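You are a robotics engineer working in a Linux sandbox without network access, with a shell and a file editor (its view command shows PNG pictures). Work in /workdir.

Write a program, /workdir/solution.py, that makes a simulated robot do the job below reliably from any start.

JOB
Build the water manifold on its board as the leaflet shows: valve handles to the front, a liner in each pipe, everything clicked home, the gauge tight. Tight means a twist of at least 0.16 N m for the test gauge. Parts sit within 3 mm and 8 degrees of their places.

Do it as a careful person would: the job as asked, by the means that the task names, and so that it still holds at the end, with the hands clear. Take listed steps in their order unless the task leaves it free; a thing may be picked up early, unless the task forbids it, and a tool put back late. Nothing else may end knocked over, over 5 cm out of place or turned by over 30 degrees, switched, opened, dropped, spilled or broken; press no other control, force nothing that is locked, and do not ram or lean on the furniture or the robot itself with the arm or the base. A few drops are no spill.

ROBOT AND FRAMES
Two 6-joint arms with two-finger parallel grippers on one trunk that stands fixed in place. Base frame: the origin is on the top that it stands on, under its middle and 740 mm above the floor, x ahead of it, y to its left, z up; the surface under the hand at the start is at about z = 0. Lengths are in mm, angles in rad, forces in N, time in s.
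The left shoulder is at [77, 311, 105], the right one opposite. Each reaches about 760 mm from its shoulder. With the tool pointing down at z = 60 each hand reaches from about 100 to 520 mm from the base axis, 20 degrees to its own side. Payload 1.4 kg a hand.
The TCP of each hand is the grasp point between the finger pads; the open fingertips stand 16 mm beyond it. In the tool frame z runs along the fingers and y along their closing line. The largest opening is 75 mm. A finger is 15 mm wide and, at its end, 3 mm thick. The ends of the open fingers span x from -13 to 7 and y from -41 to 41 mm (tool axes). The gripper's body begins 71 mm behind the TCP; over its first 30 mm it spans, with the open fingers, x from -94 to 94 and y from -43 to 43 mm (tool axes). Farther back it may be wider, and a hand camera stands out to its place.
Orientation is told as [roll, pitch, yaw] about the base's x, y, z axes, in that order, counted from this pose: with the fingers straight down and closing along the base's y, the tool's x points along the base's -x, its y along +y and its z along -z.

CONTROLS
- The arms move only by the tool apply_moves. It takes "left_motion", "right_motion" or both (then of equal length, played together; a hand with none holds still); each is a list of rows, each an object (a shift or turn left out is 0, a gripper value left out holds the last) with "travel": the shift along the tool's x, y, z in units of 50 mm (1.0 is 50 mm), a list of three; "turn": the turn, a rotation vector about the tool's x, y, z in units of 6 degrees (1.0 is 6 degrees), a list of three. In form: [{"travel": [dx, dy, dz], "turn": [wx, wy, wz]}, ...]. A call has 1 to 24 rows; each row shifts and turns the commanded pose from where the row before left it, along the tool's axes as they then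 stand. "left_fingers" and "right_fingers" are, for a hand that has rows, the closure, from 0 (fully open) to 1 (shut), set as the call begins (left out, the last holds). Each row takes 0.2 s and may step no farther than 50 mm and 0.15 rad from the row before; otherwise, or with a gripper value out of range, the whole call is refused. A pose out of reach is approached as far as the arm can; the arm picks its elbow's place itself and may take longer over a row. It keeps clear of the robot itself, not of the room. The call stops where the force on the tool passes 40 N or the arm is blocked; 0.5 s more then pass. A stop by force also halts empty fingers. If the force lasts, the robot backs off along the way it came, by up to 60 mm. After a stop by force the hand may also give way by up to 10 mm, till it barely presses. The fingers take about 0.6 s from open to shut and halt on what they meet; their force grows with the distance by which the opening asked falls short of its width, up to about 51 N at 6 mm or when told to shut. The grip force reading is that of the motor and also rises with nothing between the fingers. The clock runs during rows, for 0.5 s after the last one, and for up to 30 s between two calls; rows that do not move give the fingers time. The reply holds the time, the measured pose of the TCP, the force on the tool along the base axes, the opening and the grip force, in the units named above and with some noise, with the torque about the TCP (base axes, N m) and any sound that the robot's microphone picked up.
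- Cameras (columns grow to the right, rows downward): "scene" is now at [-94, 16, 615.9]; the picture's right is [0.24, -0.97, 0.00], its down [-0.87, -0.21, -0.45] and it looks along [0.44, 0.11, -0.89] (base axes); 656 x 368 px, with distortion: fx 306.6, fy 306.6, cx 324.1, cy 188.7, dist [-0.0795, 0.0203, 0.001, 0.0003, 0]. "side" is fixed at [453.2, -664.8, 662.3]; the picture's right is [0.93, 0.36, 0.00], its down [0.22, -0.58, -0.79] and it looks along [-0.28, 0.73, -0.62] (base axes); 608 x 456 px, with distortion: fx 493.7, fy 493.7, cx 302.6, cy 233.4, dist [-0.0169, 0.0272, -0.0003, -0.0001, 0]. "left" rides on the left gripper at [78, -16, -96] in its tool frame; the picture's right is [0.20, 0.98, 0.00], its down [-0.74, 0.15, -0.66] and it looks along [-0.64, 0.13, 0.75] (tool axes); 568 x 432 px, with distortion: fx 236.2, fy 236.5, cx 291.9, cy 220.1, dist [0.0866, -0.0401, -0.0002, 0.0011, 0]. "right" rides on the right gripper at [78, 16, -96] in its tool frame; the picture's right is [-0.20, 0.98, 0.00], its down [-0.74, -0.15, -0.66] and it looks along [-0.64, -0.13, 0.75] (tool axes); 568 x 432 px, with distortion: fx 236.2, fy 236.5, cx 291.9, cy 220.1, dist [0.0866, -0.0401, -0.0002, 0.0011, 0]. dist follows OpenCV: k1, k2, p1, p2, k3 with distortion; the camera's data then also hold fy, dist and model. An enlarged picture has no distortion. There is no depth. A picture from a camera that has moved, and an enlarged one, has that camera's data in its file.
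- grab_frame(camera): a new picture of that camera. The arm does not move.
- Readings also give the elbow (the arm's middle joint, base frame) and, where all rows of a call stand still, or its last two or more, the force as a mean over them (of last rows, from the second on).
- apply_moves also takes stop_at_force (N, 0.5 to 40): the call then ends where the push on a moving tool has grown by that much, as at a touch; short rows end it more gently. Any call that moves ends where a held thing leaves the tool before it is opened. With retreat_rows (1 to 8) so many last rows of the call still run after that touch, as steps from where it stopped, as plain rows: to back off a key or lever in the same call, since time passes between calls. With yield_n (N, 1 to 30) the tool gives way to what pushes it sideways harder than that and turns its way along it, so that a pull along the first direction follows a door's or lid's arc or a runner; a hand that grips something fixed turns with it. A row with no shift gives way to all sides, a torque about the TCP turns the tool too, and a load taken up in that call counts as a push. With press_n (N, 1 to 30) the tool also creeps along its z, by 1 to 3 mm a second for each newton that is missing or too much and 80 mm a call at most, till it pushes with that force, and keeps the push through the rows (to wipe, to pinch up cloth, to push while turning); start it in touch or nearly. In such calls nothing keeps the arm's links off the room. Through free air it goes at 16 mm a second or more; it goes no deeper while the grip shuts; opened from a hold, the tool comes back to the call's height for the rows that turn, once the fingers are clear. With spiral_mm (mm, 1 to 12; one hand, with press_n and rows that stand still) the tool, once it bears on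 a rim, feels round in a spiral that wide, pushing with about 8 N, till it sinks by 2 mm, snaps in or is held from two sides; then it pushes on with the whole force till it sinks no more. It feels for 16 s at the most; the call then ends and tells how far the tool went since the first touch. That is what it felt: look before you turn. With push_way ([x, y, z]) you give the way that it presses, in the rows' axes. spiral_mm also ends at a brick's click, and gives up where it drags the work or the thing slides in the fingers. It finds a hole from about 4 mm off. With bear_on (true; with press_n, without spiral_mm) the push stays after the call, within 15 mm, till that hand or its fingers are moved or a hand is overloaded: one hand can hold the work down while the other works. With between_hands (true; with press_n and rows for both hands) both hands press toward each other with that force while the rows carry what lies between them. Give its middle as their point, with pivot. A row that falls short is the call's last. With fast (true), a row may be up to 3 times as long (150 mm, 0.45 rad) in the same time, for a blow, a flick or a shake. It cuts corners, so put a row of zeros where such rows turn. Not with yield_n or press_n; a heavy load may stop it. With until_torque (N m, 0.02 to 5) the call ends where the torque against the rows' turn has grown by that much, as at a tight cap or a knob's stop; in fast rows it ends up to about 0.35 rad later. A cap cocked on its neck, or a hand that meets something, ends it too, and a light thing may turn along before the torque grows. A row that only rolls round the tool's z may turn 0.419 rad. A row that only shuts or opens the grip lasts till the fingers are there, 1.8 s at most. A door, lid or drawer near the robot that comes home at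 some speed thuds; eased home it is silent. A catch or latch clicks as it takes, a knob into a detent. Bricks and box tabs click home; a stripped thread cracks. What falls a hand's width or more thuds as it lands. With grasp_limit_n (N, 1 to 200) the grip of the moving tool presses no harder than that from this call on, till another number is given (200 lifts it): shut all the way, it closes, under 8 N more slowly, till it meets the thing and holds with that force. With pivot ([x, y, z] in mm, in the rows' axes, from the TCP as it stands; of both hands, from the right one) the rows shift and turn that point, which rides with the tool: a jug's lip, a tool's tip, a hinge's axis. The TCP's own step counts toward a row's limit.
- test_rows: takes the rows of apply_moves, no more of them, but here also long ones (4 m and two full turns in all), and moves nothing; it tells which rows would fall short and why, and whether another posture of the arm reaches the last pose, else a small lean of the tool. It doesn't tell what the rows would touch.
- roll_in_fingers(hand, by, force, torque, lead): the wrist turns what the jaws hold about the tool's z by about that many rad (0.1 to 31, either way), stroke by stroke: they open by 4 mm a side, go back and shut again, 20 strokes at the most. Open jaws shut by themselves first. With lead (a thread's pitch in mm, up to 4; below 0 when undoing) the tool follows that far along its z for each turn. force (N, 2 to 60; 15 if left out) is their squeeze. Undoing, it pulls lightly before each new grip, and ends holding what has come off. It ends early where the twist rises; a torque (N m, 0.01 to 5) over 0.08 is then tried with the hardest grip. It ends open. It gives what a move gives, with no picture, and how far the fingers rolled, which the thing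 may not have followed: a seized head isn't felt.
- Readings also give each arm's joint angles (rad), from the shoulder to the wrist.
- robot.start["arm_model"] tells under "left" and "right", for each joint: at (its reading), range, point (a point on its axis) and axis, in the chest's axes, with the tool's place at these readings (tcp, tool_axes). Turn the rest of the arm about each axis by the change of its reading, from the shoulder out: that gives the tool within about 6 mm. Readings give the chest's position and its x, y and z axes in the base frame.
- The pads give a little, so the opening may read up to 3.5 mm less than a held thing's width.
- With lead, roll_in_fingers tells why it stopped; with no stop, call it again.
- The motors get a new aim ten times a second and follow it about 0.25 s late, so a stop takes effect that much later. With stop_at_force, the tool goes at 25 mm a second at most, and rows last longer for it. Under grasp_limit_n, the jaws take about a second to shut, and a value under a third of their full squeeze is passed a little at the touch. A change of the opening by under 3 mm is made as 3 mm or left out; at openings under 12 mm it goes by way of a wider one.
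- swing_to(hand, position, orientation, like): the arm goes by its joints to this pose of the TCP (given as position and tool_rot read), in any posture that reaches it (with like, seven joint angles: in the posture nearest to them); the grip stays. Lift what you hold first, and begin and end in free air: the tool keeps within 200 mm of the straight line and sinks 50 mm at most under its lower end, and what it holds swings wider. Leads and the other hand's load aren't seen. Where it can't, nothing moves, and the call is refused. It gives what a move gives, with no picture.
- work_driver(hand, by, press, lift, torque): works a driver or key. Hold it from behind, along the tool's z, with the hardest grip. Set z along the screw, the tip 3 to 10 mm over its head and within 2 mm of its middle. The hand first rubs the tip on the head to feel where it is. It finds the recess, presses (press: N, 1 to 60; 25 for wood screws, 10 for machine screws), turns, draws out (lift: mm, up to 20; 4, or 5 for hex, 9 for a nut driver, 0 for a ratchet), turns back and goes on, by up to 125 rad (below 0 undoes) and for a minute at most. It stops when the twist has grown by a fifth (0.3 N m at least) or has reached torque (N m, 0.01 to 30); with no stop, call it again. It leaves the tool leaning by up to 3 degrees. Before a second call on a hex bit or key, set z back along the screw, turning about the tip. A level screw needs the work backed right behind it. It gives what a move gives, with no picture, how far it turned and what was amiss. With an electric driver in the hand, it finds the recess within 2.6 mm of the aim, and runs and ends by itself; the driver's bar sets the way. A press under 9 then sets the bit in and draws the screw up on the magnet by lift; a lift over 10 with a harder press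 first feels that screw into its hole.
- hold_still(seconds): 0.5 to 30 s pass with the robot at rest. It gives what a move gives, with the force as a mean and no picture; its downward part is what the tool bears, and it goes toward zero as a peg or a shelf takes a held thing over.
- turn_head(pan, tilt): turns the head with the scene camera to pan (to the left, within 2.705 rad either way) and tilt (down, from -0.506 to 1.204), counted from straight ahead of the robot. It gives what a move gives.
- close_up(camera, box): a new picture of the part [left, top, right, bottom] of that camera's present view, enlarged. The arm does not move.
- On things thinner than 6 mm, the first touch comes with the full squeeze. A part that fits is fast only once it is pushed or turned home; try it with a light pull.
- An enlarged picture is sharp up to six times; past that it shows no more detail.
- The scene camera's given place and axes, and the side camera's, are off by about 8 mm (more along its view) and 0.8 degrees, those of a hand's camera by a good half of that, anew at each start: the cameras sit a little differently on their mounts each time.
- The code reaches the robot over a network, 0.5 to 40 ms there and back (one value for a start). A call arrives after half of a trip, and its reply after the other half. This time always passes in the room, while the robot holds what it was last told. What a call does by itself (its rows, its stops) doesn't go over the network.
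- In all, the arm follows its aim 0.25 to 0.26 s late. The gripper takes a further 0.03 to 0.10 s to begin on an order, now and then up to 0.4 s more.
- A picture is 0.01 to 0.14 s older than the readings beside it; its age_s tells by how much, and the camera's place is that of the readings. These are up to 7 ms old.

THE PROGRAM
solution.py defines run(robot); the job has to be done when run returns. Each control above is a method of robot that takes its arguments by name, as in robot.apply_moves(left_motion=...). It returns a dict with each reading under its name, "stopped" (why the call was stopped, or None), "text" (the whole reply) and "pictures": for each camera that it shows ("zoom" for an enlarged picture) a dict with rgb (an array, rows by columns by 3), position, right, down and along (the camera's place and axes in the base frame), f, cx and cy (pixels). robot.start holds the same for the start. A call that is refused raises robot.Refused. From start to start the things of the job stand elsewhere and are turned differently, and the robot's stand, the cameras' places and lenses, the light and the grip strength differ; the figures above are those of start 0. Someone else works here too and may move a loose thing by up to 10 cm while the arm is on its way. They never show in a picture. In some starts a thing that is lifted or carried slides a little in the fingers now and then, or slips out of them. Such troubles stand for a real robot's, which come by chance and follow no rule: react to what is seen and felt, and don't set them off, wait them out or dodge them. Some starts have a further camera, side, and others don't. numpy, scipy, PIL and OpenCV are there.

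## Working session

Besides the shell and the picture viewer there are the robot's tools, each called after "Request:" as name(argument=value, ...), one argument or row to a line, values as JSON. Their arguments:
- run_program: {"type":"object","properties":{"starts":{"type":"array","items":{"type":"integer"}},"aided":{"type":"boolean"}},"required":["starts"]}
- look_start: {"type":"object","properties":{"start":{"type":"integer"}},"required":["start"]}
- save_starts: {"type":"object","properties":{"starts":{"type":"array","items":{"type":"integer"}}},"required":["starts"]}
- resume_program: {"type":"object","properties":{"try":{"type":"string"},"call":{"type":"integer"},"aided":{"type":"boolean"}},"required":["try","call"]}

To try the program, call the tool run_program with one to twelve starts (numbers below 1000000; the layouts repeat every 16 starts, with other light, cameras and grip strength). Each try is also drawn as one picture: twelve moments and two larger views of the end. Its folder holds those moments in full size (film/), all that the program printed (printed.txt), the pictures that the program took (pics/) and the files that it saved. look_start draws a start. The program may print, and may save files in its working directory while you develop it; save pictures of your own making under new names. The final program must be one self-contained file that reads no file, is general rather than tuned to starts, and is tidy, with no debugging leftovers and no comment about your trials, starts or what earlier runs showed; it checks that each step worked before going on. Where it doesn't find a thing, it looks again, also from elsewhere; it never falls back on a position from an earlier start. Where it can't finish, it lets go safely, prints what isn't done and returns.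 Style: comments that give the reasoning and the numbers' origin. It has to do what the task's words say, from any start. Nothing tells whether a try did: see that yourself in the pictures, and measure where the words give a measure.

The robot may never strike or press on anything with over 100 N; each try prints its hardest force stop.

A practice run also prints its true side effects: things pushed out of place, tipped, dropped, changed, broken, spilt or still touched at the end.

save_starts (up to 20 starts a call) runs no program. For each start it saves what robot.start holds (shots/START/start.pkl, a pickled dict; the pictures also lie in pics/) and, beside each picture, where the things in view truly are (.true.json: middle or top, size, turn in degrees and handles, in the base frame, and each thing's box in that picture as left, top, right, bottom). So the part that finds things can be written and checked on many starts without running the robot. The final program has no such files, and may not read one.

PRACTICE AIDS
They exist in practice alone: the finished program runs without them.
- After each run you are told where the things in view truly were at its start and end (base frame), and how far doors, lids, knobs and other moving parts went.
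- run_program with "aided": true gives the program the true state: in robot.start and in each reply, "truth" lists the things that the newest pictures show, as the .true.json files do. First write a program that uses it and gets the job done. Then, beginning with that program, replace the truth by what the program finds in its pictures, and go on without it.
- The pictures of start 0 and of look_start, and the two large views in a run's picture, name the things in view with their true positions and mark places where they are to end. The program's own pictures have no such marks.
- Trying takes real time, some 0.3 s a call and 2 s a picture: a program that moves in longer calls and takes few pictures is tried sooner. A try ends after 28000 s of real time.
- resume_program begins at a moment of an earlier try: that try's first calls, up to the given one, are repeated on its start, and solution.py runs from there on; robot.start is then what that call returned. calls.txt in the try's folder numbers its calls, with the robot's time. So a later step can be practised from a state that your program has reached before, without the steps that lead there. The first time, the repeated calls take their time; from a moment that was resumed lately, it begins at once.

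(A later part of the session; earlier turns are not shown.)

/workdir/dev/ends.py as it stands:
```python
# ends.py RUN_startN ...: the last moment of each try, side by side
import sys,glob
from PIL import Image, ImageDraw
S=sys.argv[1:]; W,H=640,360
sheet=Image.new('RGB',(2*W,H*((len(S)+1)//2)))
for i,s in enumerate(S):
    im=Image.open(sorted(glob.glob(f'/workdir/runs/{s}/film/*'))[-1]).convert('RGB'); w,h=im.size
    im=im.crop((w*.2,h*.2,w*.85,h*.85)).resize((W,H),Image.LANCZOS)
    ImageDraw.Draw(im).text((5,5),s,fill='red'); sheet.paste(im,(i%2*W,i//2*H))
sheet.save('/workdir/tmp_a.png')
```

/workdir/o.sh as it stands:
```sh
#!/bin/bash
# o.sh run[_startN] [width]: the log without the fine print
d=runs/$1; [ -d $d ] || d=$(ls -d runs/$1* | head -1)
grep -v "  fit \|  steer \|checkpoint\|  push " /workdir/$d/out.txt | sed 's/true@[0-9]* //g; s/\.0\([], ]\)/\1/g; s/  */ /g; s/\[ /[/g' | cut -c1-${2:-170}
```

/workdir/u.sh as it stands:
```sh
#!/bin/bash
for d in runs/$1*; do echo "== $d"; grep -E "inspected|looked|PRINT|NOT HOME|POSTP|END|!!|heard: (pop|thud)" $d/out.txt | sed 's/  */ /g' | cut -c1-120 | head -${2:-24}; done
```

Request:
run_program(
  starts=[128,131,132,137,140,143,142,130,133,153],
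  aided=false,
)

```text
start 128: the program ran to its end; ended at 1245 s after 791 calls; force stops 0; side effects: none; picture: runs/051_start128/film.png
truly, at the start (base frame, mm): brass manifold bar middle [364.0, 159.0, 26.0], turned -93.0 degrees; pipe liner middle [285.0, -127.0, 18.0], turned -90.0 degrees; pipe liner middle [285.0, -169.0, 18.0], turned -90.0 degrees; pipe liner middle [285.0, -211.0, 18.0], turned -90.0 degrees; pipe liner middle [285.0, -253.0, 18.0], turned -90.0 degrees; saddle clamp middle [401.0, 497.0, 9.0], turned -92.0 degrees; saddle clamp middle [385.0, 432.0, 9.0], turned -81.0 degrees; test gauge middle [390.0, 565.0, 31.0], turned -90.0 degrees; red ball valve middle [264.0, 380.0, 33.0], turned -116.0 degrees; blue ball valve middle [109.0, 454.0, 33.0], turned -70.0 degrees; white ball valve middle [277.0, 471.0, 33.0], turned -81.0 degrees; orange ball valve middle [161.0, 371.0, 33.0], turned -114.0 degrees; red pipe length middle [360.0, -169.0, 48.0], turned -90.0 degrees; blue pipe length middle [360.0, -253.0, 48.0], turned -90.0 degrees; white pipe length middle [360.0, -127.0, 48.0], turned -90.0 degrees; orange pipe length middle [360.0, -211.0, 48.0], turned -90.0 degrees
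truly, at the end (base frame, mm): brass manifold bar middle [255.0, 145.0, 56.0], turned -90.0 degrees; pipe liner middle [255.0, 198.0, 182.0], turned -64.0 degrees; pipe liner middle [255.0, 141.0, 182.0], turned -72.0 degrees; pipe liner middle [255.0, 85.0, 182.0], turned -90.0 degrees; pipe liner middle [254.0, 29.0, 182.0], turned -44.0 degrees; saddle clamp middle [255.0, 308.0, 65.0], turned -90.0 degrees; saddle clamp middle [255.0, -18.0, 65.0], turned -90.0 degrees; test gauge middle [255.0, 257.0, 81.0], turned 179.0 degrees; red ball valve middle [249.0, 197.0, 94.0], turned -91.0 degrees; blue ball valve middle [249.0, 141.0, 94.0], turned -90.0 degrees; white ball valve middle [249.0, 85.0, 94.0], turned -89.0 degrees; orange ball valve middle [249.0, 29.0, 94.0], turned -89.0 degrees; red pipe length middle [255.0, 197.0, 148.0], turned -46.0 degrees; blue pipe length middle [255.0, 141.0, 148.0], turned -45.0 degrees; white pipe length middle [255.0, 85.0, 148.0], turned -60.0 degrees; orange pipe length middle [255.0, 30.0, 148.0], turned -44.0 degrees

start 131: the program ran to its end; ended at 1236 s after 809 calls; force stops 0; side effects: none; picture: runs/051_start131/film.png
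truly, at the start (base frame, mm): brass manifold bar middle [385.0, 190.0, 26.0], turned -99.0 degrees; pipe liner middle [285.0, -127.0, 18.0], turned -90.0 degrees; pipe liner middle [285.0, -169.0, 18.0], turned -90.0 degrees; pipe liner middle [285.0, -211.0, 18.0], turned -90.0 degrees; pipe liner middle [285.0, -253.0, 18.0], turned -90.0 degrees; saddle clamp middle [406.0, 471.0, 9.0], turned -104.0 degrees; saddle clamp middle [425.0, 405.0, 9.0], turned -65.0 degrees; test gauge middle [390.0, 565.0, 31.0], turned -90.0 degrees; red ball valve middle [175.0, 423.0, 33.0], turned -70.0 degrees; blue ball valve middle [241.0, 544.0, 33.0], turned -58.0 degrees; white ball valve middle [267.0, 380.0, 33.0], turned -74.0 degrees; orange ball valve middle [286.0, 439.0, 33.0], turned -98.0 degrees; red pipe length middle [360.0, -169.0, 48.0], turned -90.0 degrees; blue pipe length middle [360.0, -253.0, 48.0], turned -90.0 degrees; white pipe length middle [360.0, -127.0, 48.0], turned -90.0 degrees; orange pipe length middle [360.0, -211.0, 48.0], turned -90.0 degrees
truly, at the end (base frame, mm): brass manifold bar middle [255.0, 145.0, 56.0], turned -90.0 degrees; pipe liner middle [255.0, 197.0, 182.0], turned -60.0 degrees; pipe liner middle [255.0, 141.0, 182.0], turned -75.0 degrees; pipe liner middle [255.0, 85.0, 182.0], turned -90.0 degrees; pipe liner middle [255.0, 29.0, 182.0], turned -45.0 degrees; saddle clamp middle [255.0, 308.0, 65.0], turned -90.0 degrees; saddle clamp middle [255.0, -18.0, 65.0], turned -90.0 degrees; test gauge middle [255.0, 257.0, 81.0], turned 180.0 degrees; red ball valve middle [249.0, 197.0, 94.0], turned -90.0 degrees; blue ball valve middle [249.0, 141.0, 94.0], turned -90.0 degrees; white ball valve middle [249.0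, 85.0, 94.0], turned -90.0 degrees; orange ball valve middle [249.0, 29.0, 94.0], turned -89.0 degrees; red pipe length middle [255.0, 197.0, 148.0], turned -44.0 degrees; blue pipe length middle [255.0, 141.0, 148.0], turned -45.0 degrees; white pipe length middle [255.0, 85.0, 148.0], turned -60.0 degrees; orange pipe length middle [255.0, 29.0, 148.0], turned -45.0 degrees

start 132: the program ran to its end; ended at 1150 s after 740 calls; force stops 0; side effects: none; picture: runs/051_start132/film.png
truly, at the start (base frame, mm): brass manifold bar middle [403.0, 156.0, 26.0], turned -87.0 degrees; pipe liner middle [285.0, -127.0, 18.0], turned -90.0 degrees; pipe liner middle [285.0, -169.0, 18.0], turned -90.0 degrees; pipe liner middle [285.0, -211.0, 18.0], turned -90.0 degrees; pipe liner middle [285.0, -253.0, 18.0], turned -90.0 degrees; saddle clamp middle [261.0, 538.0, 9.0], turned -82.0 degrees; saddle clamp middle [313.0, 466.0, 9.0], turned -77.0 degrees; test gauge middle [390.0, 565.0, 31.0], turned -90.0 degrees; red ball valve middle [231.0, 417.0, 33.0], turned -111.0 degrees; blue ball valve middle [129.0, 567.0, 33.0], turned -81.0 degrees; white ball valve middle [293.0, 371.0, 33.0], turned -112.0 degrees; orange ball valve middle [134.0, 489.0, 33.0], turned -110.0 degrees; red pipe length middle [360.0, -169.0, 48.0], turned -90.0 degrees; blue pipe length middle [360.0, -253.0, 48.0], turned -90.0 degrees; white pipe length middle [360.0, -127.0, 48.0], turned -90.0 degrees; orange pipe length middle [360.0, -211.0, 48.0], turned -90.0 degrees
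truly, at the end (base frame, mm): brass manifold bar middle [255.0, 145.0, 56.0], turned -90.0 degrees; pipe liner middle [255.0, 197.0, 182.0], turned -65.0 degrees; pipe liner middle [255.0, 141.0, 182.0], turned -75.0 degrees; pipe liner middle [255.0, 85.0, 182.0], turned -79.0 degrees; pipe liner middle [254.0, 29.0, 182.0], turned -45.0 degrees; saddle clamp middle [255.0, 308.0, 65.0], turned -90.0 degrees; saddle clamp middle [255.0, -18.0, 65.0], turned -90.0 degrees; test gauge middle [255.0, 257.0, 81.0], turned -165.0 degrees; red ball valve middle [249.0, 197.0, 94.0], turned -90.0 degrees; blue ball valve middle [249.0, 141.0, 94.0], turned -90.0 degrees; white ball valve middle [249.0, 85.0, 94.0], turned -90.0 degrees; orange ball valve middle [249.0, 29.0, 94.0], turned -89.0 degrees; red pipe length middle [255.0, 197.0, 148.0], turned -46.0 degrees; blue pipe length middle [255.0, 141.0, 148.0], turned -45.0 degrees; white pipe length middle [255.0, 85.0, 148.0], turned -61.0 degrees; orange pipe length middle [255.0, 29.0, 148.0], turned -45.0 degrees

start 137: the simulator could not run this start; take another

start 140: the program ran to its end; ended at 1212 s after 771 calls; force stops 0; side effects: none; picture: runs/051_start140/film.png
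truly, at the start (base frame, mm): brass manifold bar middle [386.0, 179.0, 26.0], turned -86.0 degrees; pipe liner middle [285.0, -127.0, 18.0], turned -90.0 degrees; pipe liner middle [285.0, -169.0, 18.0], turned -90.0 degrees; pipe liner middle [285.0, -211.0, 18.0], turned -90.0 degrees; pipe liner middle [285.0, -253.0, 18.0], turned -90.0 degrees; saddle clamp middle [264.0, 443.0, 9.0], turned -81.0 degrees; saddle clamp middle [380.0, 391.0, 9.0], turned -79.0 degrees; test gauge middle [390.0, 565.0, 31.0], turned -90.0 degrees; red ball valve middle [317.0, 542.0, 33.0], turned -87.0 degrees; blue ball valve middle [155.0, 575.0, 33.0], turned -97.0 degrees; white ball valve middle [283.0, 371.0, 33.0], turned -102.0 degrees; orange ball valve middle [138.0, 343.0, 33.0], turned -66.0 degrees; red pipe length middle [360.0, -169.0, 48.0], turned -90.0 degrees; blue pipe length middle [360.0, -253.0, 48.0], turned -90.0 degrees; white pipe length middle [360.0, -127.0, 48.0], turned -90.0 degrees; orange pipe length middle [360.0, -211.0, 48.0], turned -90.0 degrees
truly, at the end (base frame, mm): brass manifold bar middle [255.0, 145.0, 56.0], turned -90.0 degrees; pipe liner middle [255.0, 197.0, 182.0], turned -58.0 degrees; pipe liner middle [255.0, 141.0, 182.0], turned -104.0 degrees; pipe liner middle [255.0, 85.0, 182.0], turned -72.0 degrees; pipe liner middle [255.0, 29.0, 182.0], turned -46.0 degrees; saddle clamp middle [255.0, -18.0, 65.0], turned -90.0 degrees; saddle clamp middle [255.0, 308.0, 65.0], turned -90.0 degrees; test gauge middle [255.0, 257.0, 81.0], turned -90.0 degrees; red ball valve middle [249.0, 197.0, 94.0], turned -89.0 degrees; blue ball valve middle [249.0, 141.0, 94.0], turned -89.0 degrees; white ball valve middle [249.0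, 85.0, 94.0], turned -89.0 degrees; orange ball valve middle [249.0, 29.0, 94.0], turned -91.0 degrees; red pipe length middle [255.0, 197.0, 148.0], turned -60.0 degrees; blue pipe length middle [255.0, 141.0, 148.0], turned -44.0 degrees; white pipe length middle [255.0, 85.0, 148.0], turned -60.0 degrees; orange pipe length middle [255.0, 29.0, 148.0], turned -46.0 degrees

start 143: the simulator could not run this start; take another

start 142: the program ran to its end; ended at 1445 s after 965 calls; force stops 0; side effects: none; picture: runs/051_start142/film.png
truly, at the start (base frame, mm): brass manifold bar middle [377.0, -140.0, 26.0], turned -91.0 degrees; pipe liner middle [285.0, -427.0, 18.0], turned -90.0 degrees; pipe liner middle [285.0, -469.0, 18.0], turned -90.0 degrees; pipe liner middle [284.0, -511.0, 18.0], turned -89.0 degrees; pipe liner middle [285.0, -553.0, 18.0], turned -90.0 degrees; saddle clamp middle [271.0, 228.0, 9.0], turned -109.0 degrees; saddle clamp middle [286.0, 165.0, 9.0], turned -81.0 degrees; test gauge middle [390.0, 265.0, 31.0], turned -90.0 degrees; red ball valve middle [168.0, 90.0, 33.0], turned -72.0 degrees; blue ball valve middle [235.0, 295.0, 33.0], turned -68.0 degrees; white ball valve middle [168.0, 16.0, 33.0], turned -100.0 degrees; orange ball valve middle [294.0, 66.0, 33.0], turned -97.0 degrees; red pipe length middle [360.0, -469.0, 48.0], turned -90.0 degrees; blue pipe length middle [360.0, -553.0, 48.0], turned -90.0 degrees; white pipe length middle [360.0, -427.0, 48.0], turned -90.0 degrees; orange pipe length middle [360.0, -511.0, 48.0], turned -90.0 degrees
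truly, at the end (base frame, mm): brass manifold bar middle [255.0, -155.0, 56.0], turned -90.0 degrees; pipe liner middle [255.0, -103.0, 182.0], turned -14.0 degrees; pipe liner middle [255.0, -159.0, 182.0], turned -60.0 degrees; pipe liner middle [255.0, -215.0, 182.0], turned -29.0 degrees; pipe liner middle [254.0, -271.0, 182.0], turned -60.0 degrees; saddle clamp middle [255.0, 8.0, 65.0], turned -90.0 degrees; saddle clamp middle [255.0, -318.0, 65.0], turned 90.0 degrees; test gauge middle [255.0, -43.0, 81.0], turned -45.0 degrees; red ball valve middle [249.0, -103.0, 94.0], turned -90.0 degrees; blue ball valve middle [249.0, -159.0, 94.0], turned -90.0 degrees; white ball valve middle [249.0, -215.0, 94.0], turned -89.0 degrees; orange ball valve middle [249.0, -271.0, 94.0], turned -89.0 degrees; red pipe length middle [255.0, -103.0, 148.0], turned 46.0 degrees; blue pipe length middle [255.0, -159.0, 148.0], turned 0.0 degrees; white pipe length middle [255.0, -215.0, 148.0], turned -44.0 degrees; orange pipe length middle [254.0, -271.0, 148.0], turned -59.0 degrees

start 130: the program ran to its end; ended at 1140 s after 765 calls; force stops 0; side effects: none; picture: runs/051_start130/film.png
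truly, at the start (base frame, mm): brass manifold bar middle [354.0, 253.0, 26.0], turned -79.0 degrees; pipe liner middle [285.0, -77.0, 18.0], turned -90.0 degrees; pipe liner middle [285.0, -119.0, 18.0], turned -90.0 degrees; pipe liner middle [285.0, -161.0, 18.0], turned -90.0 degrees; pipe liner middle [285.0, -203.0, 18.0], turned -90.0 degrees; saddle clamp middle [266.0, 497.0, 9.0], turned -100.0 degrees; saddle clamp middle [372.0, 489.0, 9.0], turned -55.0 degrees; test gauge middle [390.0, 615.0, 31.0], turned -90.0 degrees; red ball valve middle [301.0, 551.0, 33.0], turned -70.0 degrees; blue ball valve middle [151.0, 536.0, 33.0], turned -126.0 degrees; white ball valve middle [192.0, 432.0, 33.0], turned -115.0 degrees; orange ball valve middle [121.0, 447.0, 33.0], turned -128.0 degrees; red pipe length middle [360.0, -119.0, 48.0], turned -90.0 degrees; blue pipe length middle [360.0, -203.0, 48.0], turned -90.0 degrees; white pipe length middle [360.0, -77.0, 48.0], turned -90.0 degrees; orange pipe length middle [360.0, -161.0, 48.0], turned -90.0 degrees
truly, at the end (base frame, mm): brass manifold bar middle [255.0, 195.0, 56.0], turned -90.0 degrees; pipe liner middle [255.0, 247.0, 182.0], turned -45.0 degrees; pipe liner middle [255.0, 191.0, 182.0], turned -59.0 degrees; pipe liner middle [255.0, 136.0, 182.0], turned -72.0 degrees; pipe liner middle [254.0, 80.0, 182.0], turned -92.0 degrees; saddle clamp middle [255.0, 358.0, 65.0], turned -90.0 degrees; saddle clamp middle [255.0, 32.0, 65.0], turned -90.0 degrees; test gauge middle [255.0, 307.0, 81.0], turned 150.0 degrees; red ball valve middle [249.0, 247.0, 94.0], turned -90.0 degrees; blue ball valve middle [249.0, 191.0, 94.0], turned -89.0 degrees; white ball valve middle [249.0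, 135.0, 94.0], turned -90.0 degrees; orange ball valve middle [249.0, 79.0, 94.0], turned -90.0 degrees; red pipe length middle [255.0, 247.0, 148.0], turned -45.0 degrees; blue pipe length middle [255.0, 191.0, 148.0], turned -29.0 degrees; white pipe length middle [255.0, 135.0, 148.0], turned -89.0 degrees; orange pipe length middle [254.0, 79.0, 148.0], turned -60.0 degrees

start 133: the program ran to its end; ended at 1158 s after 764 calls; force stops 0; side effects: none; picture: runs/051_start133/film.png
truly, at the start (base frame, mm): brass manifold bar middle [384.0, 190.0, 26.0], turned -98.0 degrees; pipe liner middle [285.0, -127.0, 18.0], turned -90.0 degrees; pipe liner middle [285.0, -169.0, 18.0], turned -90.0 degrees; pipe liner middle [285.0, -211.0, 18.0], turned -90.0 degrees; pipe liner middle [285.0, -253.0, 18.0], turned -90.0 degrees; saddle clamp middle [282.0, 461.0, 9.0], turned -63.0 degrees; saddle clamp middle [415.0, 403.0, 9.0], turned -103.0 degrees; test gauge middle [390.0, 565.0, 31.0], turned -90.0 degrees; red ball valve middle [306.0, 546.0, 33.0], turned -82.0 degrees; blue ball valve middle [225.0, 592.0, 33.0], turned -60.0 degrees; white ball valve middle [229.0, 362.0, 33.0], turned -90.0 degrees; orange ball valve middle [147.0, 418.0, 33.0], turned -56.0 degrees; red pipe length middle [360.0, -169.0, 48.0], turned -90.0 degrees; blue pipe length middle [360.0, -253.0, 48.0], turned -90.0 degrees; white pipe length middle [360.0, -127.0, 48.0], turned -90.0 degrees; orange pipe length middle [360.0, -211.0, 48.0], turned -90.0 degrees
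truly, at the end (base frame, mm): brass manifold bar middle [255.0, 145.0, 56.0], turned -90.0 degrees; pipe liner middle [255.0, 197.0, 182.0], turned -59.0 degrees; pipe liner middle [255.0, 140.0, 182.0], turned -98.0 degrees; pipe liner middle [255.0, 85.0, 182.0], turned -75.0 degrees; pipe liner middle [255.0, 28.0, 182.0], turned -45.0 degrees; saddle clamp middle [255.0, -18.0, 65.0], turned -90.0 degrees; saddle clamp middle [255.0, 308.0, 65.0], turned -90.0 degrees; test gauge middle [255.0, 257.0, 81.0], turned -165.0 degrees; red ball valve middle [249.0, 197.0, 94.0], turned -90.0 degrees; blue ball valve middle [249.0, 141.0, 94.0], turned -90.0 degrees; white ball valve middle [249.0, 85.0, 94.0], turned -90.0 degrees; orange ball valve middle [249.0, 29.0, 94.0], turned -91.0 degrees; red pipe length middle [255.0, 197.0, 148.0], turned -59.0 degrees; blue pipe length middle [255.0, 141.0, 148.0], turned -30.0 degrees; white pipe length middle [255.0, 85.0, 148.0], turned -45.0 degrees; orange pipe length middle [255.0, 29.0, 148.0], turned -45.0 degrees

start 153: the program ran to its end; ended at 2090 s after 1047 calls; force stops 0; side effects: none; picture: runs/051_start153/film.png
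truly, at the start (base frame, mm): brass manifold bar middle [350.0, -65.0, 26.0], turned -97.0 degrees; pipe liner middle [285.0, -327.0, 18.0], turned -90.0 degrees; pipe liner middle [285.0, -369.0, 18.0], turned -90.0 degrees; pipe liner middle [285.0, -411.0, 18.0], turned -90.0 degrees; pipe liner middle [285.0, -453.0, 18.0], turned -90.0 degrees; saddle clamp middle [278.0, 261.0, 9.0], turned -107.0 degrees; saddle clamp middle [371.0, 218.0, 9.0], turned -89.0 degrees; test gauge middle [390.0, 365.0, 31.0], turned -90.0 degrees; red ball valve middle [281.0, 346.0, 33.0], turned -106.0 degrees; blue ball valve middle [210.0, 360.0, 33.0], turned -50.0 degrees; white ball valve middle [327.0, 159.0, 33.0], turned -87.0 degrees; orange ball valve middle [166.0, 263.0, 33.0], turned -62.0 degrees; red pipe length middle [360.0, -369.0, 48.0], turned -90.0 degrees; blue pipe length middle [360.0, -453.0, 48.0], turned -90.0 degrees; white pipe length middle [360.0, -327.0, 48.0], turned -90.0 degrees; orange pipe length middle [360.0, -411.0, 48.0], turned -90.0 degrees
truly, at the end (base frame, mm): brass manifold bar middle [255.0, -55.0, 56.0], turned -90.0 degrees; pipe liner middle [255.0, -3.0, 182.0], turned -30.0 degrees; pipe liner middle [255.0, -59.0, 182.0], turned -30.0 degrees; pipe liner middle [255.0, -115.0, 182.0], turned -12.0 degrees; pipe liner middle [255.0, -171.0, 182.0], turned -30.0 degrees; saddle clamp middle [255.0, 108.0, 65.0], turned -90.0 degrees; saddle clamp middle [255.0, -218.0, 65.0], turned 90.0 degrees; test gauge middle [255.0, 57.0, 81.0], turned -162.0 degrees; red ball valve middle [249.0, -3.0, 94.0], turned -91.0 degrees; blue ball valve middle [249.0, -59.0, 94.0], turned -90.0 degrees; white ball valve middle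 [249.0, -115.0, 94.0], turned -90.0 degrees; orange ball valve middle [249.0, -171.0, 94.0], turned -90.0 degrees; red pipe length middle [255.0, -3.0, 148.0], turned 45.0 degrees; blue pipe length middle [255.0, -59.0, 148.0], turned 30.0 degrees; white pipe length middle [255.0, -115.0, 148.0], turned -59.0 degrees; orange pipe length middle [255.0, -171.0, 148.0], turned -45.0 degrees
```

```bash
cd /workdir; ls runs | grep 051; ./u.sh 051 2>&1 | head -80
```

```text
051_start128
051_start130
051_start131
051_start132
051_start133
051_start137
051_start140
051_start142
051_start143
051_start153
== runs/051_start128
368 631 NOT HOME red pipe off [-0.4 0.2 2.1 1.5 4.8 -0. ] 
662 1055 NOT HOME red cap off [-0.1 0.1 1.7 0. -7.9 -0. ] 
791 1245 PRINT The manifold is built.
791 1245 END cpu 198
== runs/051_start130
398 619 NOT HOME blue pipe off [ 0. 0.8 1.1 1.9 13.7 0. ] 
645 980 NOT HOME red cap off [ 0. -0.1 1.9 2.7 3.2 0. ] 
765 1140 PRINT The manifold is built.
765 1140 END cpu 213
== runs/051_start131
390 593 NOT HOME red pipe off [ 0.2 -0.1 1.6 -9.5 -1.7 -0. ] 
809 1236 PRINT The manifold is built.
809 1236 END cpu 215
== runs/051_start132
347 570 NOT HOME red pipe off [ 0.3 -0.2 1.5 -10.8 6.2 -0. ] 
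740 1150 PRINT The manifold is built.
740 1150 END cpu 198
== runs/051_start133
764 1158 PRINT The manifold is built.
764 1158 END cpu 205
== runs/051_start137
== runs/051_start140
771 1212 PRINT The manifold is built.
771 1212 END cpu 208
== runs/051_start142
481 794 NOT HOME blue valve off [ 0.7 0.2 13. 13.3 -1.4 -13.7] 
859 1298 PRINT Trying again: the right arm was stopped.
965 1445 PRINT The manifold is built.
965 1445 END cpu 212
== runs/051_start143
== runs/051_start153
335 714 PRINT Trying again: the white valve cannot be made out.
361 810 PRINT Trying again: the white valve cannot be made out.
395 943 PRINT Trying again: the white valve cannot be made out.
433 1099 PRINT Trying again: the white valve cannot be made out.
435 1102 POSTPONED white valve
572 1448 PRINT Trying again: the white valve slipped out of the fingers.
578 1453 inspected white valve ('table', array([151., 8., 34.]), 'tilt 0') cpu 268
869 1834 PRINT Trying again: the fingers did not close on the red cap.
874 1842 inspected red cap ('table', array([ 147., -488., 15.]), 'tilt 0') cpu 308
877 1847 inspected red cap ('table', array([ 147., -488., 15.]), 'tilt 0') cpu 309
1047 2090 PRINT The manifold is built.
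1047 2090 END cpu 335
```

```bash
cd /workdir; export OMP_NUM_THREADS=1; python3 dev/ends.py 051_start{128,131,132,140,142,130,133,153}; ls runs/051_start137 runs/051_start143 2>&1 | head -30
```

```text
runs/051_start137:
fit_000.jpg
fit_002.jpg
fit_005.jpg
fit_007.jpg
fit_008.jpg
fit_009.jpg
fit_010.jpg
fit_011.jpg
fit_013.jpg
log.pkl
out.txt
pics
printed.txt
solution.py

runs/051_start143:
fit_000.jpg
fit_002.jpg
fit_005.jpg
fit_007.jpg
fit_011.jpg
fit_013.jpg
log.pkl
out.txt
pics
printed.txt
solution.py
```

View /workdir/tmp_a.png

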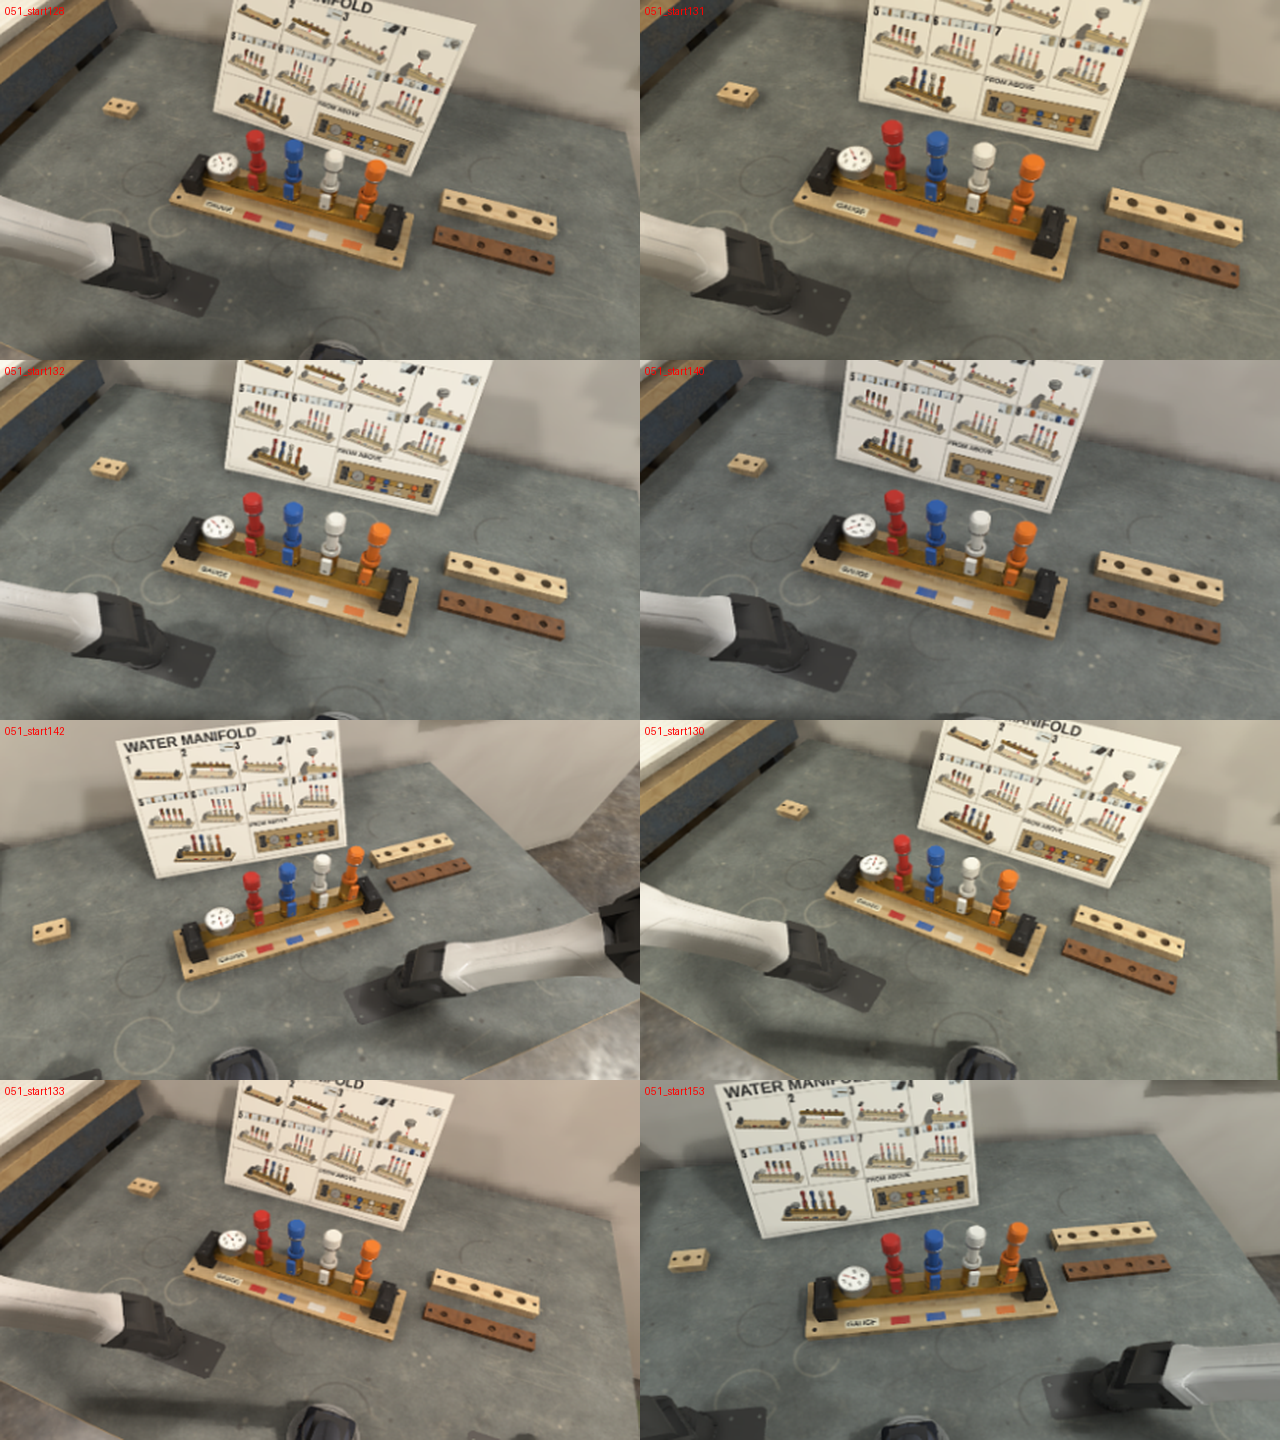

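```bash
cd /workdir; for s in 137 143; do echo == $s; ls -la runs/051_start$s runs/051_start$s/pics | head -40; cat runs/051_start$s/printed.txt | tail -20 | cut -c1-220; tail -12 runs/051_start$s/out.txt | cut -c1-220; done
```

```text
== 137
runs/051_start137:
total 5368
drwxr-xr-x  4 agent agent    4096 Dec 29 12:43 .
drwxr-xr-x 94 agent agent    4096 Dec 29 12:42 ..
drwxr-xr-x  2 agent agent    4096 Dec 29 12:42 .link
-rw-r--r--  1 agent agent  144339 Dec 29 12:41 fit_000.jpg
-rw-r--r--  1 agent agent  145587 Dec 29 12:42 fit_002.jpg
-rw-r--r--  1 agent agent  154514 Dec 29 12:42 fit_005.jpg
-rw-r--r--  1 agent agent  162283 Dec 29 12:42 fit_007.jpg
-rw-r--r--  1 agent agent  150368 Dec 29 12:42 fit_008.jpg
-rw-r--r--  1 agent agent  170824 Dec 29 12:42 fit_009.jpg
-rw-r--r--  1 agent agent  136905 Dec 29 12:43 fit_010.jpg
-rw-r--r--  1 agent agent  151125 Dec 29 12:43 fit_011.jpg
-rw-r--r--  1 agent agent  146896 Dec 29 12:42 fit_013.jpg
-rw-r--r--  1 agent agent 3949631 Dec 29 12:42 log.pkl
-rw-r--r--  1 agent agent     165 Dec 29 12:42 out.txt
drwxr-xr-x  2 agent agent    4096 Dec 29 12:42 pics
-rw-r--r--  1 agent agent       0 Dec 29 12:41 printed.txt
-rw-r--r--  1 agent agent  146094 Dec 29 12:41 solution.py

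runs/051_start137/pics:
total 4332
drwxr-xr-x 2 agent agent   4096 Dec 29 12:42 .
drwxr-xr-x 4 agent agent   4096 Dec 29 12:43 ..
-rw-r--r-- 1 agent agent    274 Jan  1  1970 000_left.json
-rw-r--r-- 1 agent agent 360769 Jan  1  1970 000_left.png
-rw-r--r-- 1 agent agent    274 Jan  1  1970 000_right.json
-rw-r--r-- 1 agent agent 371243 Jan  1  1970 000_right.png
-rw-r--r-- 1 agent agent    272 Jan  1  1970 000_scene.json
-rw-r--r-- 1 agent agent 372843 Jan  1  1970 000_scene.png
-rw-r--r-- 1 agent agent    276 Jan  1  1970 000_side.json
-rw-r--r-- 1 agent agent 382361 Jan  1  1970 000_side.png
-rw-r--r-- 1 agent agent    272 Jan  1  1970 007_scene.json
-rw-r--r-- 1 agent agent 366418 Jan  1  1970 007_scene.png
-rw-r--r-- 1 agent agent    269 Jan  1  1970 009_scene.json
-rw-r--r-- 1 agent agent 367170 Jan  1  1970 009_scene.png
-rw-r--r-- 1 agent agent    191 Jan  1  1970 010_zoom.json
-rw-r--r-- 1 agent agent 347094 Jan  1  1970 010_zoom.png
-rw-r--r-- 1 agent agent    193 Jan  1  1970 011_zoom.json
-rw-r--r-- 1 agent agent 373139 Jan  1  1970 011_zoom.png
  0    0    fit left strain 2.3 left finger -1 94/96/50; left finger 1 94/92/50
  2    9    fit right strain 2.2 right finger -1 100/96/50; right finger 1 100/70/50
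== 143
runs/051_start143:
total 4368
drwxr-xr-x  4 agent agent    4096 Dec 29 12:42 .
drwxr-xr-x 94 agent agent    4096 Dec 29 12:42 ..
drwxr-xr-x  2 agent agent    4096 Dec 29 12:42 .link
-rw-r--r--  1 agent agent  129298 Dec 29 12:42 fit_000.jpg
-rw-r--r--  1 agent agent  111975 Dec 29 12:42 fit_002.jpg
-rw-r--r--  1 agent agent  143775 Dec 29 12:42 fit_005.jpg
-rw-r--r--  1 agent agent  148671 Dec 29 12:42 fit_007.jpg
-rw-r--r--  1 agent agent  122497 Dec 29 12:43 fit_011.jpg
-rw-r--r--  1 agent agent  137515 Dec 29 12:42 fit_013.jpg
-rw-r--r--  1 agent agent 3497427 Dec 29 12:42 log.pkl
-rw-r--r--  1 agent agent     163 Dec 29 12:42 out.txt
drwxr-xr-x  2 agent agent    4096 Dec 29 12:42 pics
-rw-r--r--  1 agent agent       0 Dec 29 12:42 printed.txt
-rw-r--r--  1 agent agent  146094 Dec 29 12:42 solution.py

runs/051_start143/pics:
total 3796
drwxr-xr-x 2 agent agent   4096 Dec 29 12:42 .
drwxr-xr-x 4 agent agent   4096 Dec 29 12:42 ..
-rw-r--r-- 1 agent agent    274 Jan  1  1970 000_left.json
-rw-r--r-- 1 agent agent 330314 Jan  1  1970 000_left.png
-rw-r--r-- 1 agent agent    274 Jan  1  1970 000_right.json
-rw-r--r-- 1 agent agent 295030 Jan  1  1970 000_right.png
-rw-r--r-- 1 agent agent    273 Jan  1  1970 000_scene.json
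-rw-r--r-- 1 agent agent 333026 Jan  1  1970 000_scene.png
-rw-r--r-- 1 agent agent    275 Jan  1  1970 000_side.json
-rw-r--r-- 1 agent agent 375115 Jan  1  1970 000_side.png
-rw-r--r-- 1 agent agent    273 Jan  1  1970 007_scene.json
-rw-r--r-- 1 agent agent 326266 Jan  1  1970 007_scene.png
-rw-r--r-- 1 agent agent    273 Jan  1  1970 009_scene.json
-rw-r--r-- 1 agent agent 319765 Jan  1  1970 009_scene.png
-rw-r--r-- 1 agent agent    195 Jan  1  1970 010_zoom.json
-rw-r--r-- 1 agent agent 297747 Jan  1  1970 010_zoom.png
-rw-r--r-- 1 agent agent    196 Jan  1  1970 011_zoom.json
-rw-r--r-- 1 agent agent 324554 Jan  1  1970 011_zoom.png
-rw-r--r-- 1 agent agent    196 Jan  1  1970 012_zoom.json
-rw-r--r-- 1 agent agent 297335 Jan  1  1970 012_zoom.png
-rw-r--r-- 1 agent agent    195 Jan  1  1970 013_zoom.json
  0    0    fit left strain 1.7 left finger -1 96/92/50; left finger 1 96/88/50
  2    9    fit right strain 1.3 right finger -1 94/96/50; right finger 1 94/78/50
```

```bash
cd /workdir; free -m; nproc; cat w.sh; ./w.sh 051_start153 300 440 | cut -c1-200 | head -90
```

```text
               total        used        free      shared  buff/cache   available
Mem:            3984         365        3093          13         761        3619
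Swap:              0           0           0
2
#!/bin/bash
# w.sh run from to [lines]: condensed window
./o.sh $1 400 | awk -v a=$2 -v b=$3 '$1>=a&&$1<=b' | grep -v " cross \| lowered \|TOOK" | sed 's/^ *\([0-9]*\) *[0-9]* /\1 /; s/PRINT Trying again: /!! /; s/ z \[[^]]*\]//; s/\.[0-9]\([], ]\)/\1/g; s/\.\([], ]\)/\1/g; s/array(\(\[[^]]*\]\)).*/\1/; s/hold \[[^]]*\]//; s/  */ /g; s/apply_moves //; s/(red|blue|white|orange) //' | cut -c1-${5:-125} | uniq -f1 -c | sed 's/^ *1 //; s/^ *\([0-9]*\) \([0-9]\)/x\1 \2/' | head -${4:-30}
303 HOME blue valve off [0 0 -1 -1 10 5 ] 
303 plan white valve left 1.20 pitch 15 bar 
305 plan white valve left 3.55 pitch 25 bar 
307 plan white valve right 6.83 pitch 40 bar 
313 plan white valve left 3.08 pitch 15 bar 
319 plan white valve left 3.10 pitch 20 bar 
321 plan white valve right 5.82 pitch 35 bar 
327 plan white valve left 3.01 pitch 15 bar 
333 plan white valve left 3.14 pitch 15 bar 
335 !! the white valve cannot be made out.
337 plan white valve left 1.38 pitch 15 bar 
339 plan white valve left 6.85 pitch 0 table 
341 plan white valve left 2.57 pitch 15 bar 
343 plan white valve left 2.14 pitch 15 bar 
345 plan white valve left 3.57 pitch 25 bar 
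347 plan white valve right 5.89 pitch 35 bar 
353 plan white valve left 3.03 pitch 15 bar 
359 plan white valve left 3.01 pitch 15 bar 
361 !! the white valve cannot be made out.
363 plan white valve left 1.21 pitch 15 bar 
365 plan white valve left 4.07 pitch 25 bar 
367 plan white valve right 7.57 pitch 45 bar 
373 plan white valve left 3.16 pitch 15 bar 
379 plan white valve left 1.42 pitch 15 bar 
381 plan white valve left 3.61 pitch 25 bar 
383 plan white valve right 5.99 pitch 35 bar 
389 plan white valve left 3.01 pitch 15 bar 
395 !! the white valve cannot be made out.
397 plan white valve left 3.09 pitch 25 bar 
399 plan white valve right 6.82 pitch 40 bar 
```

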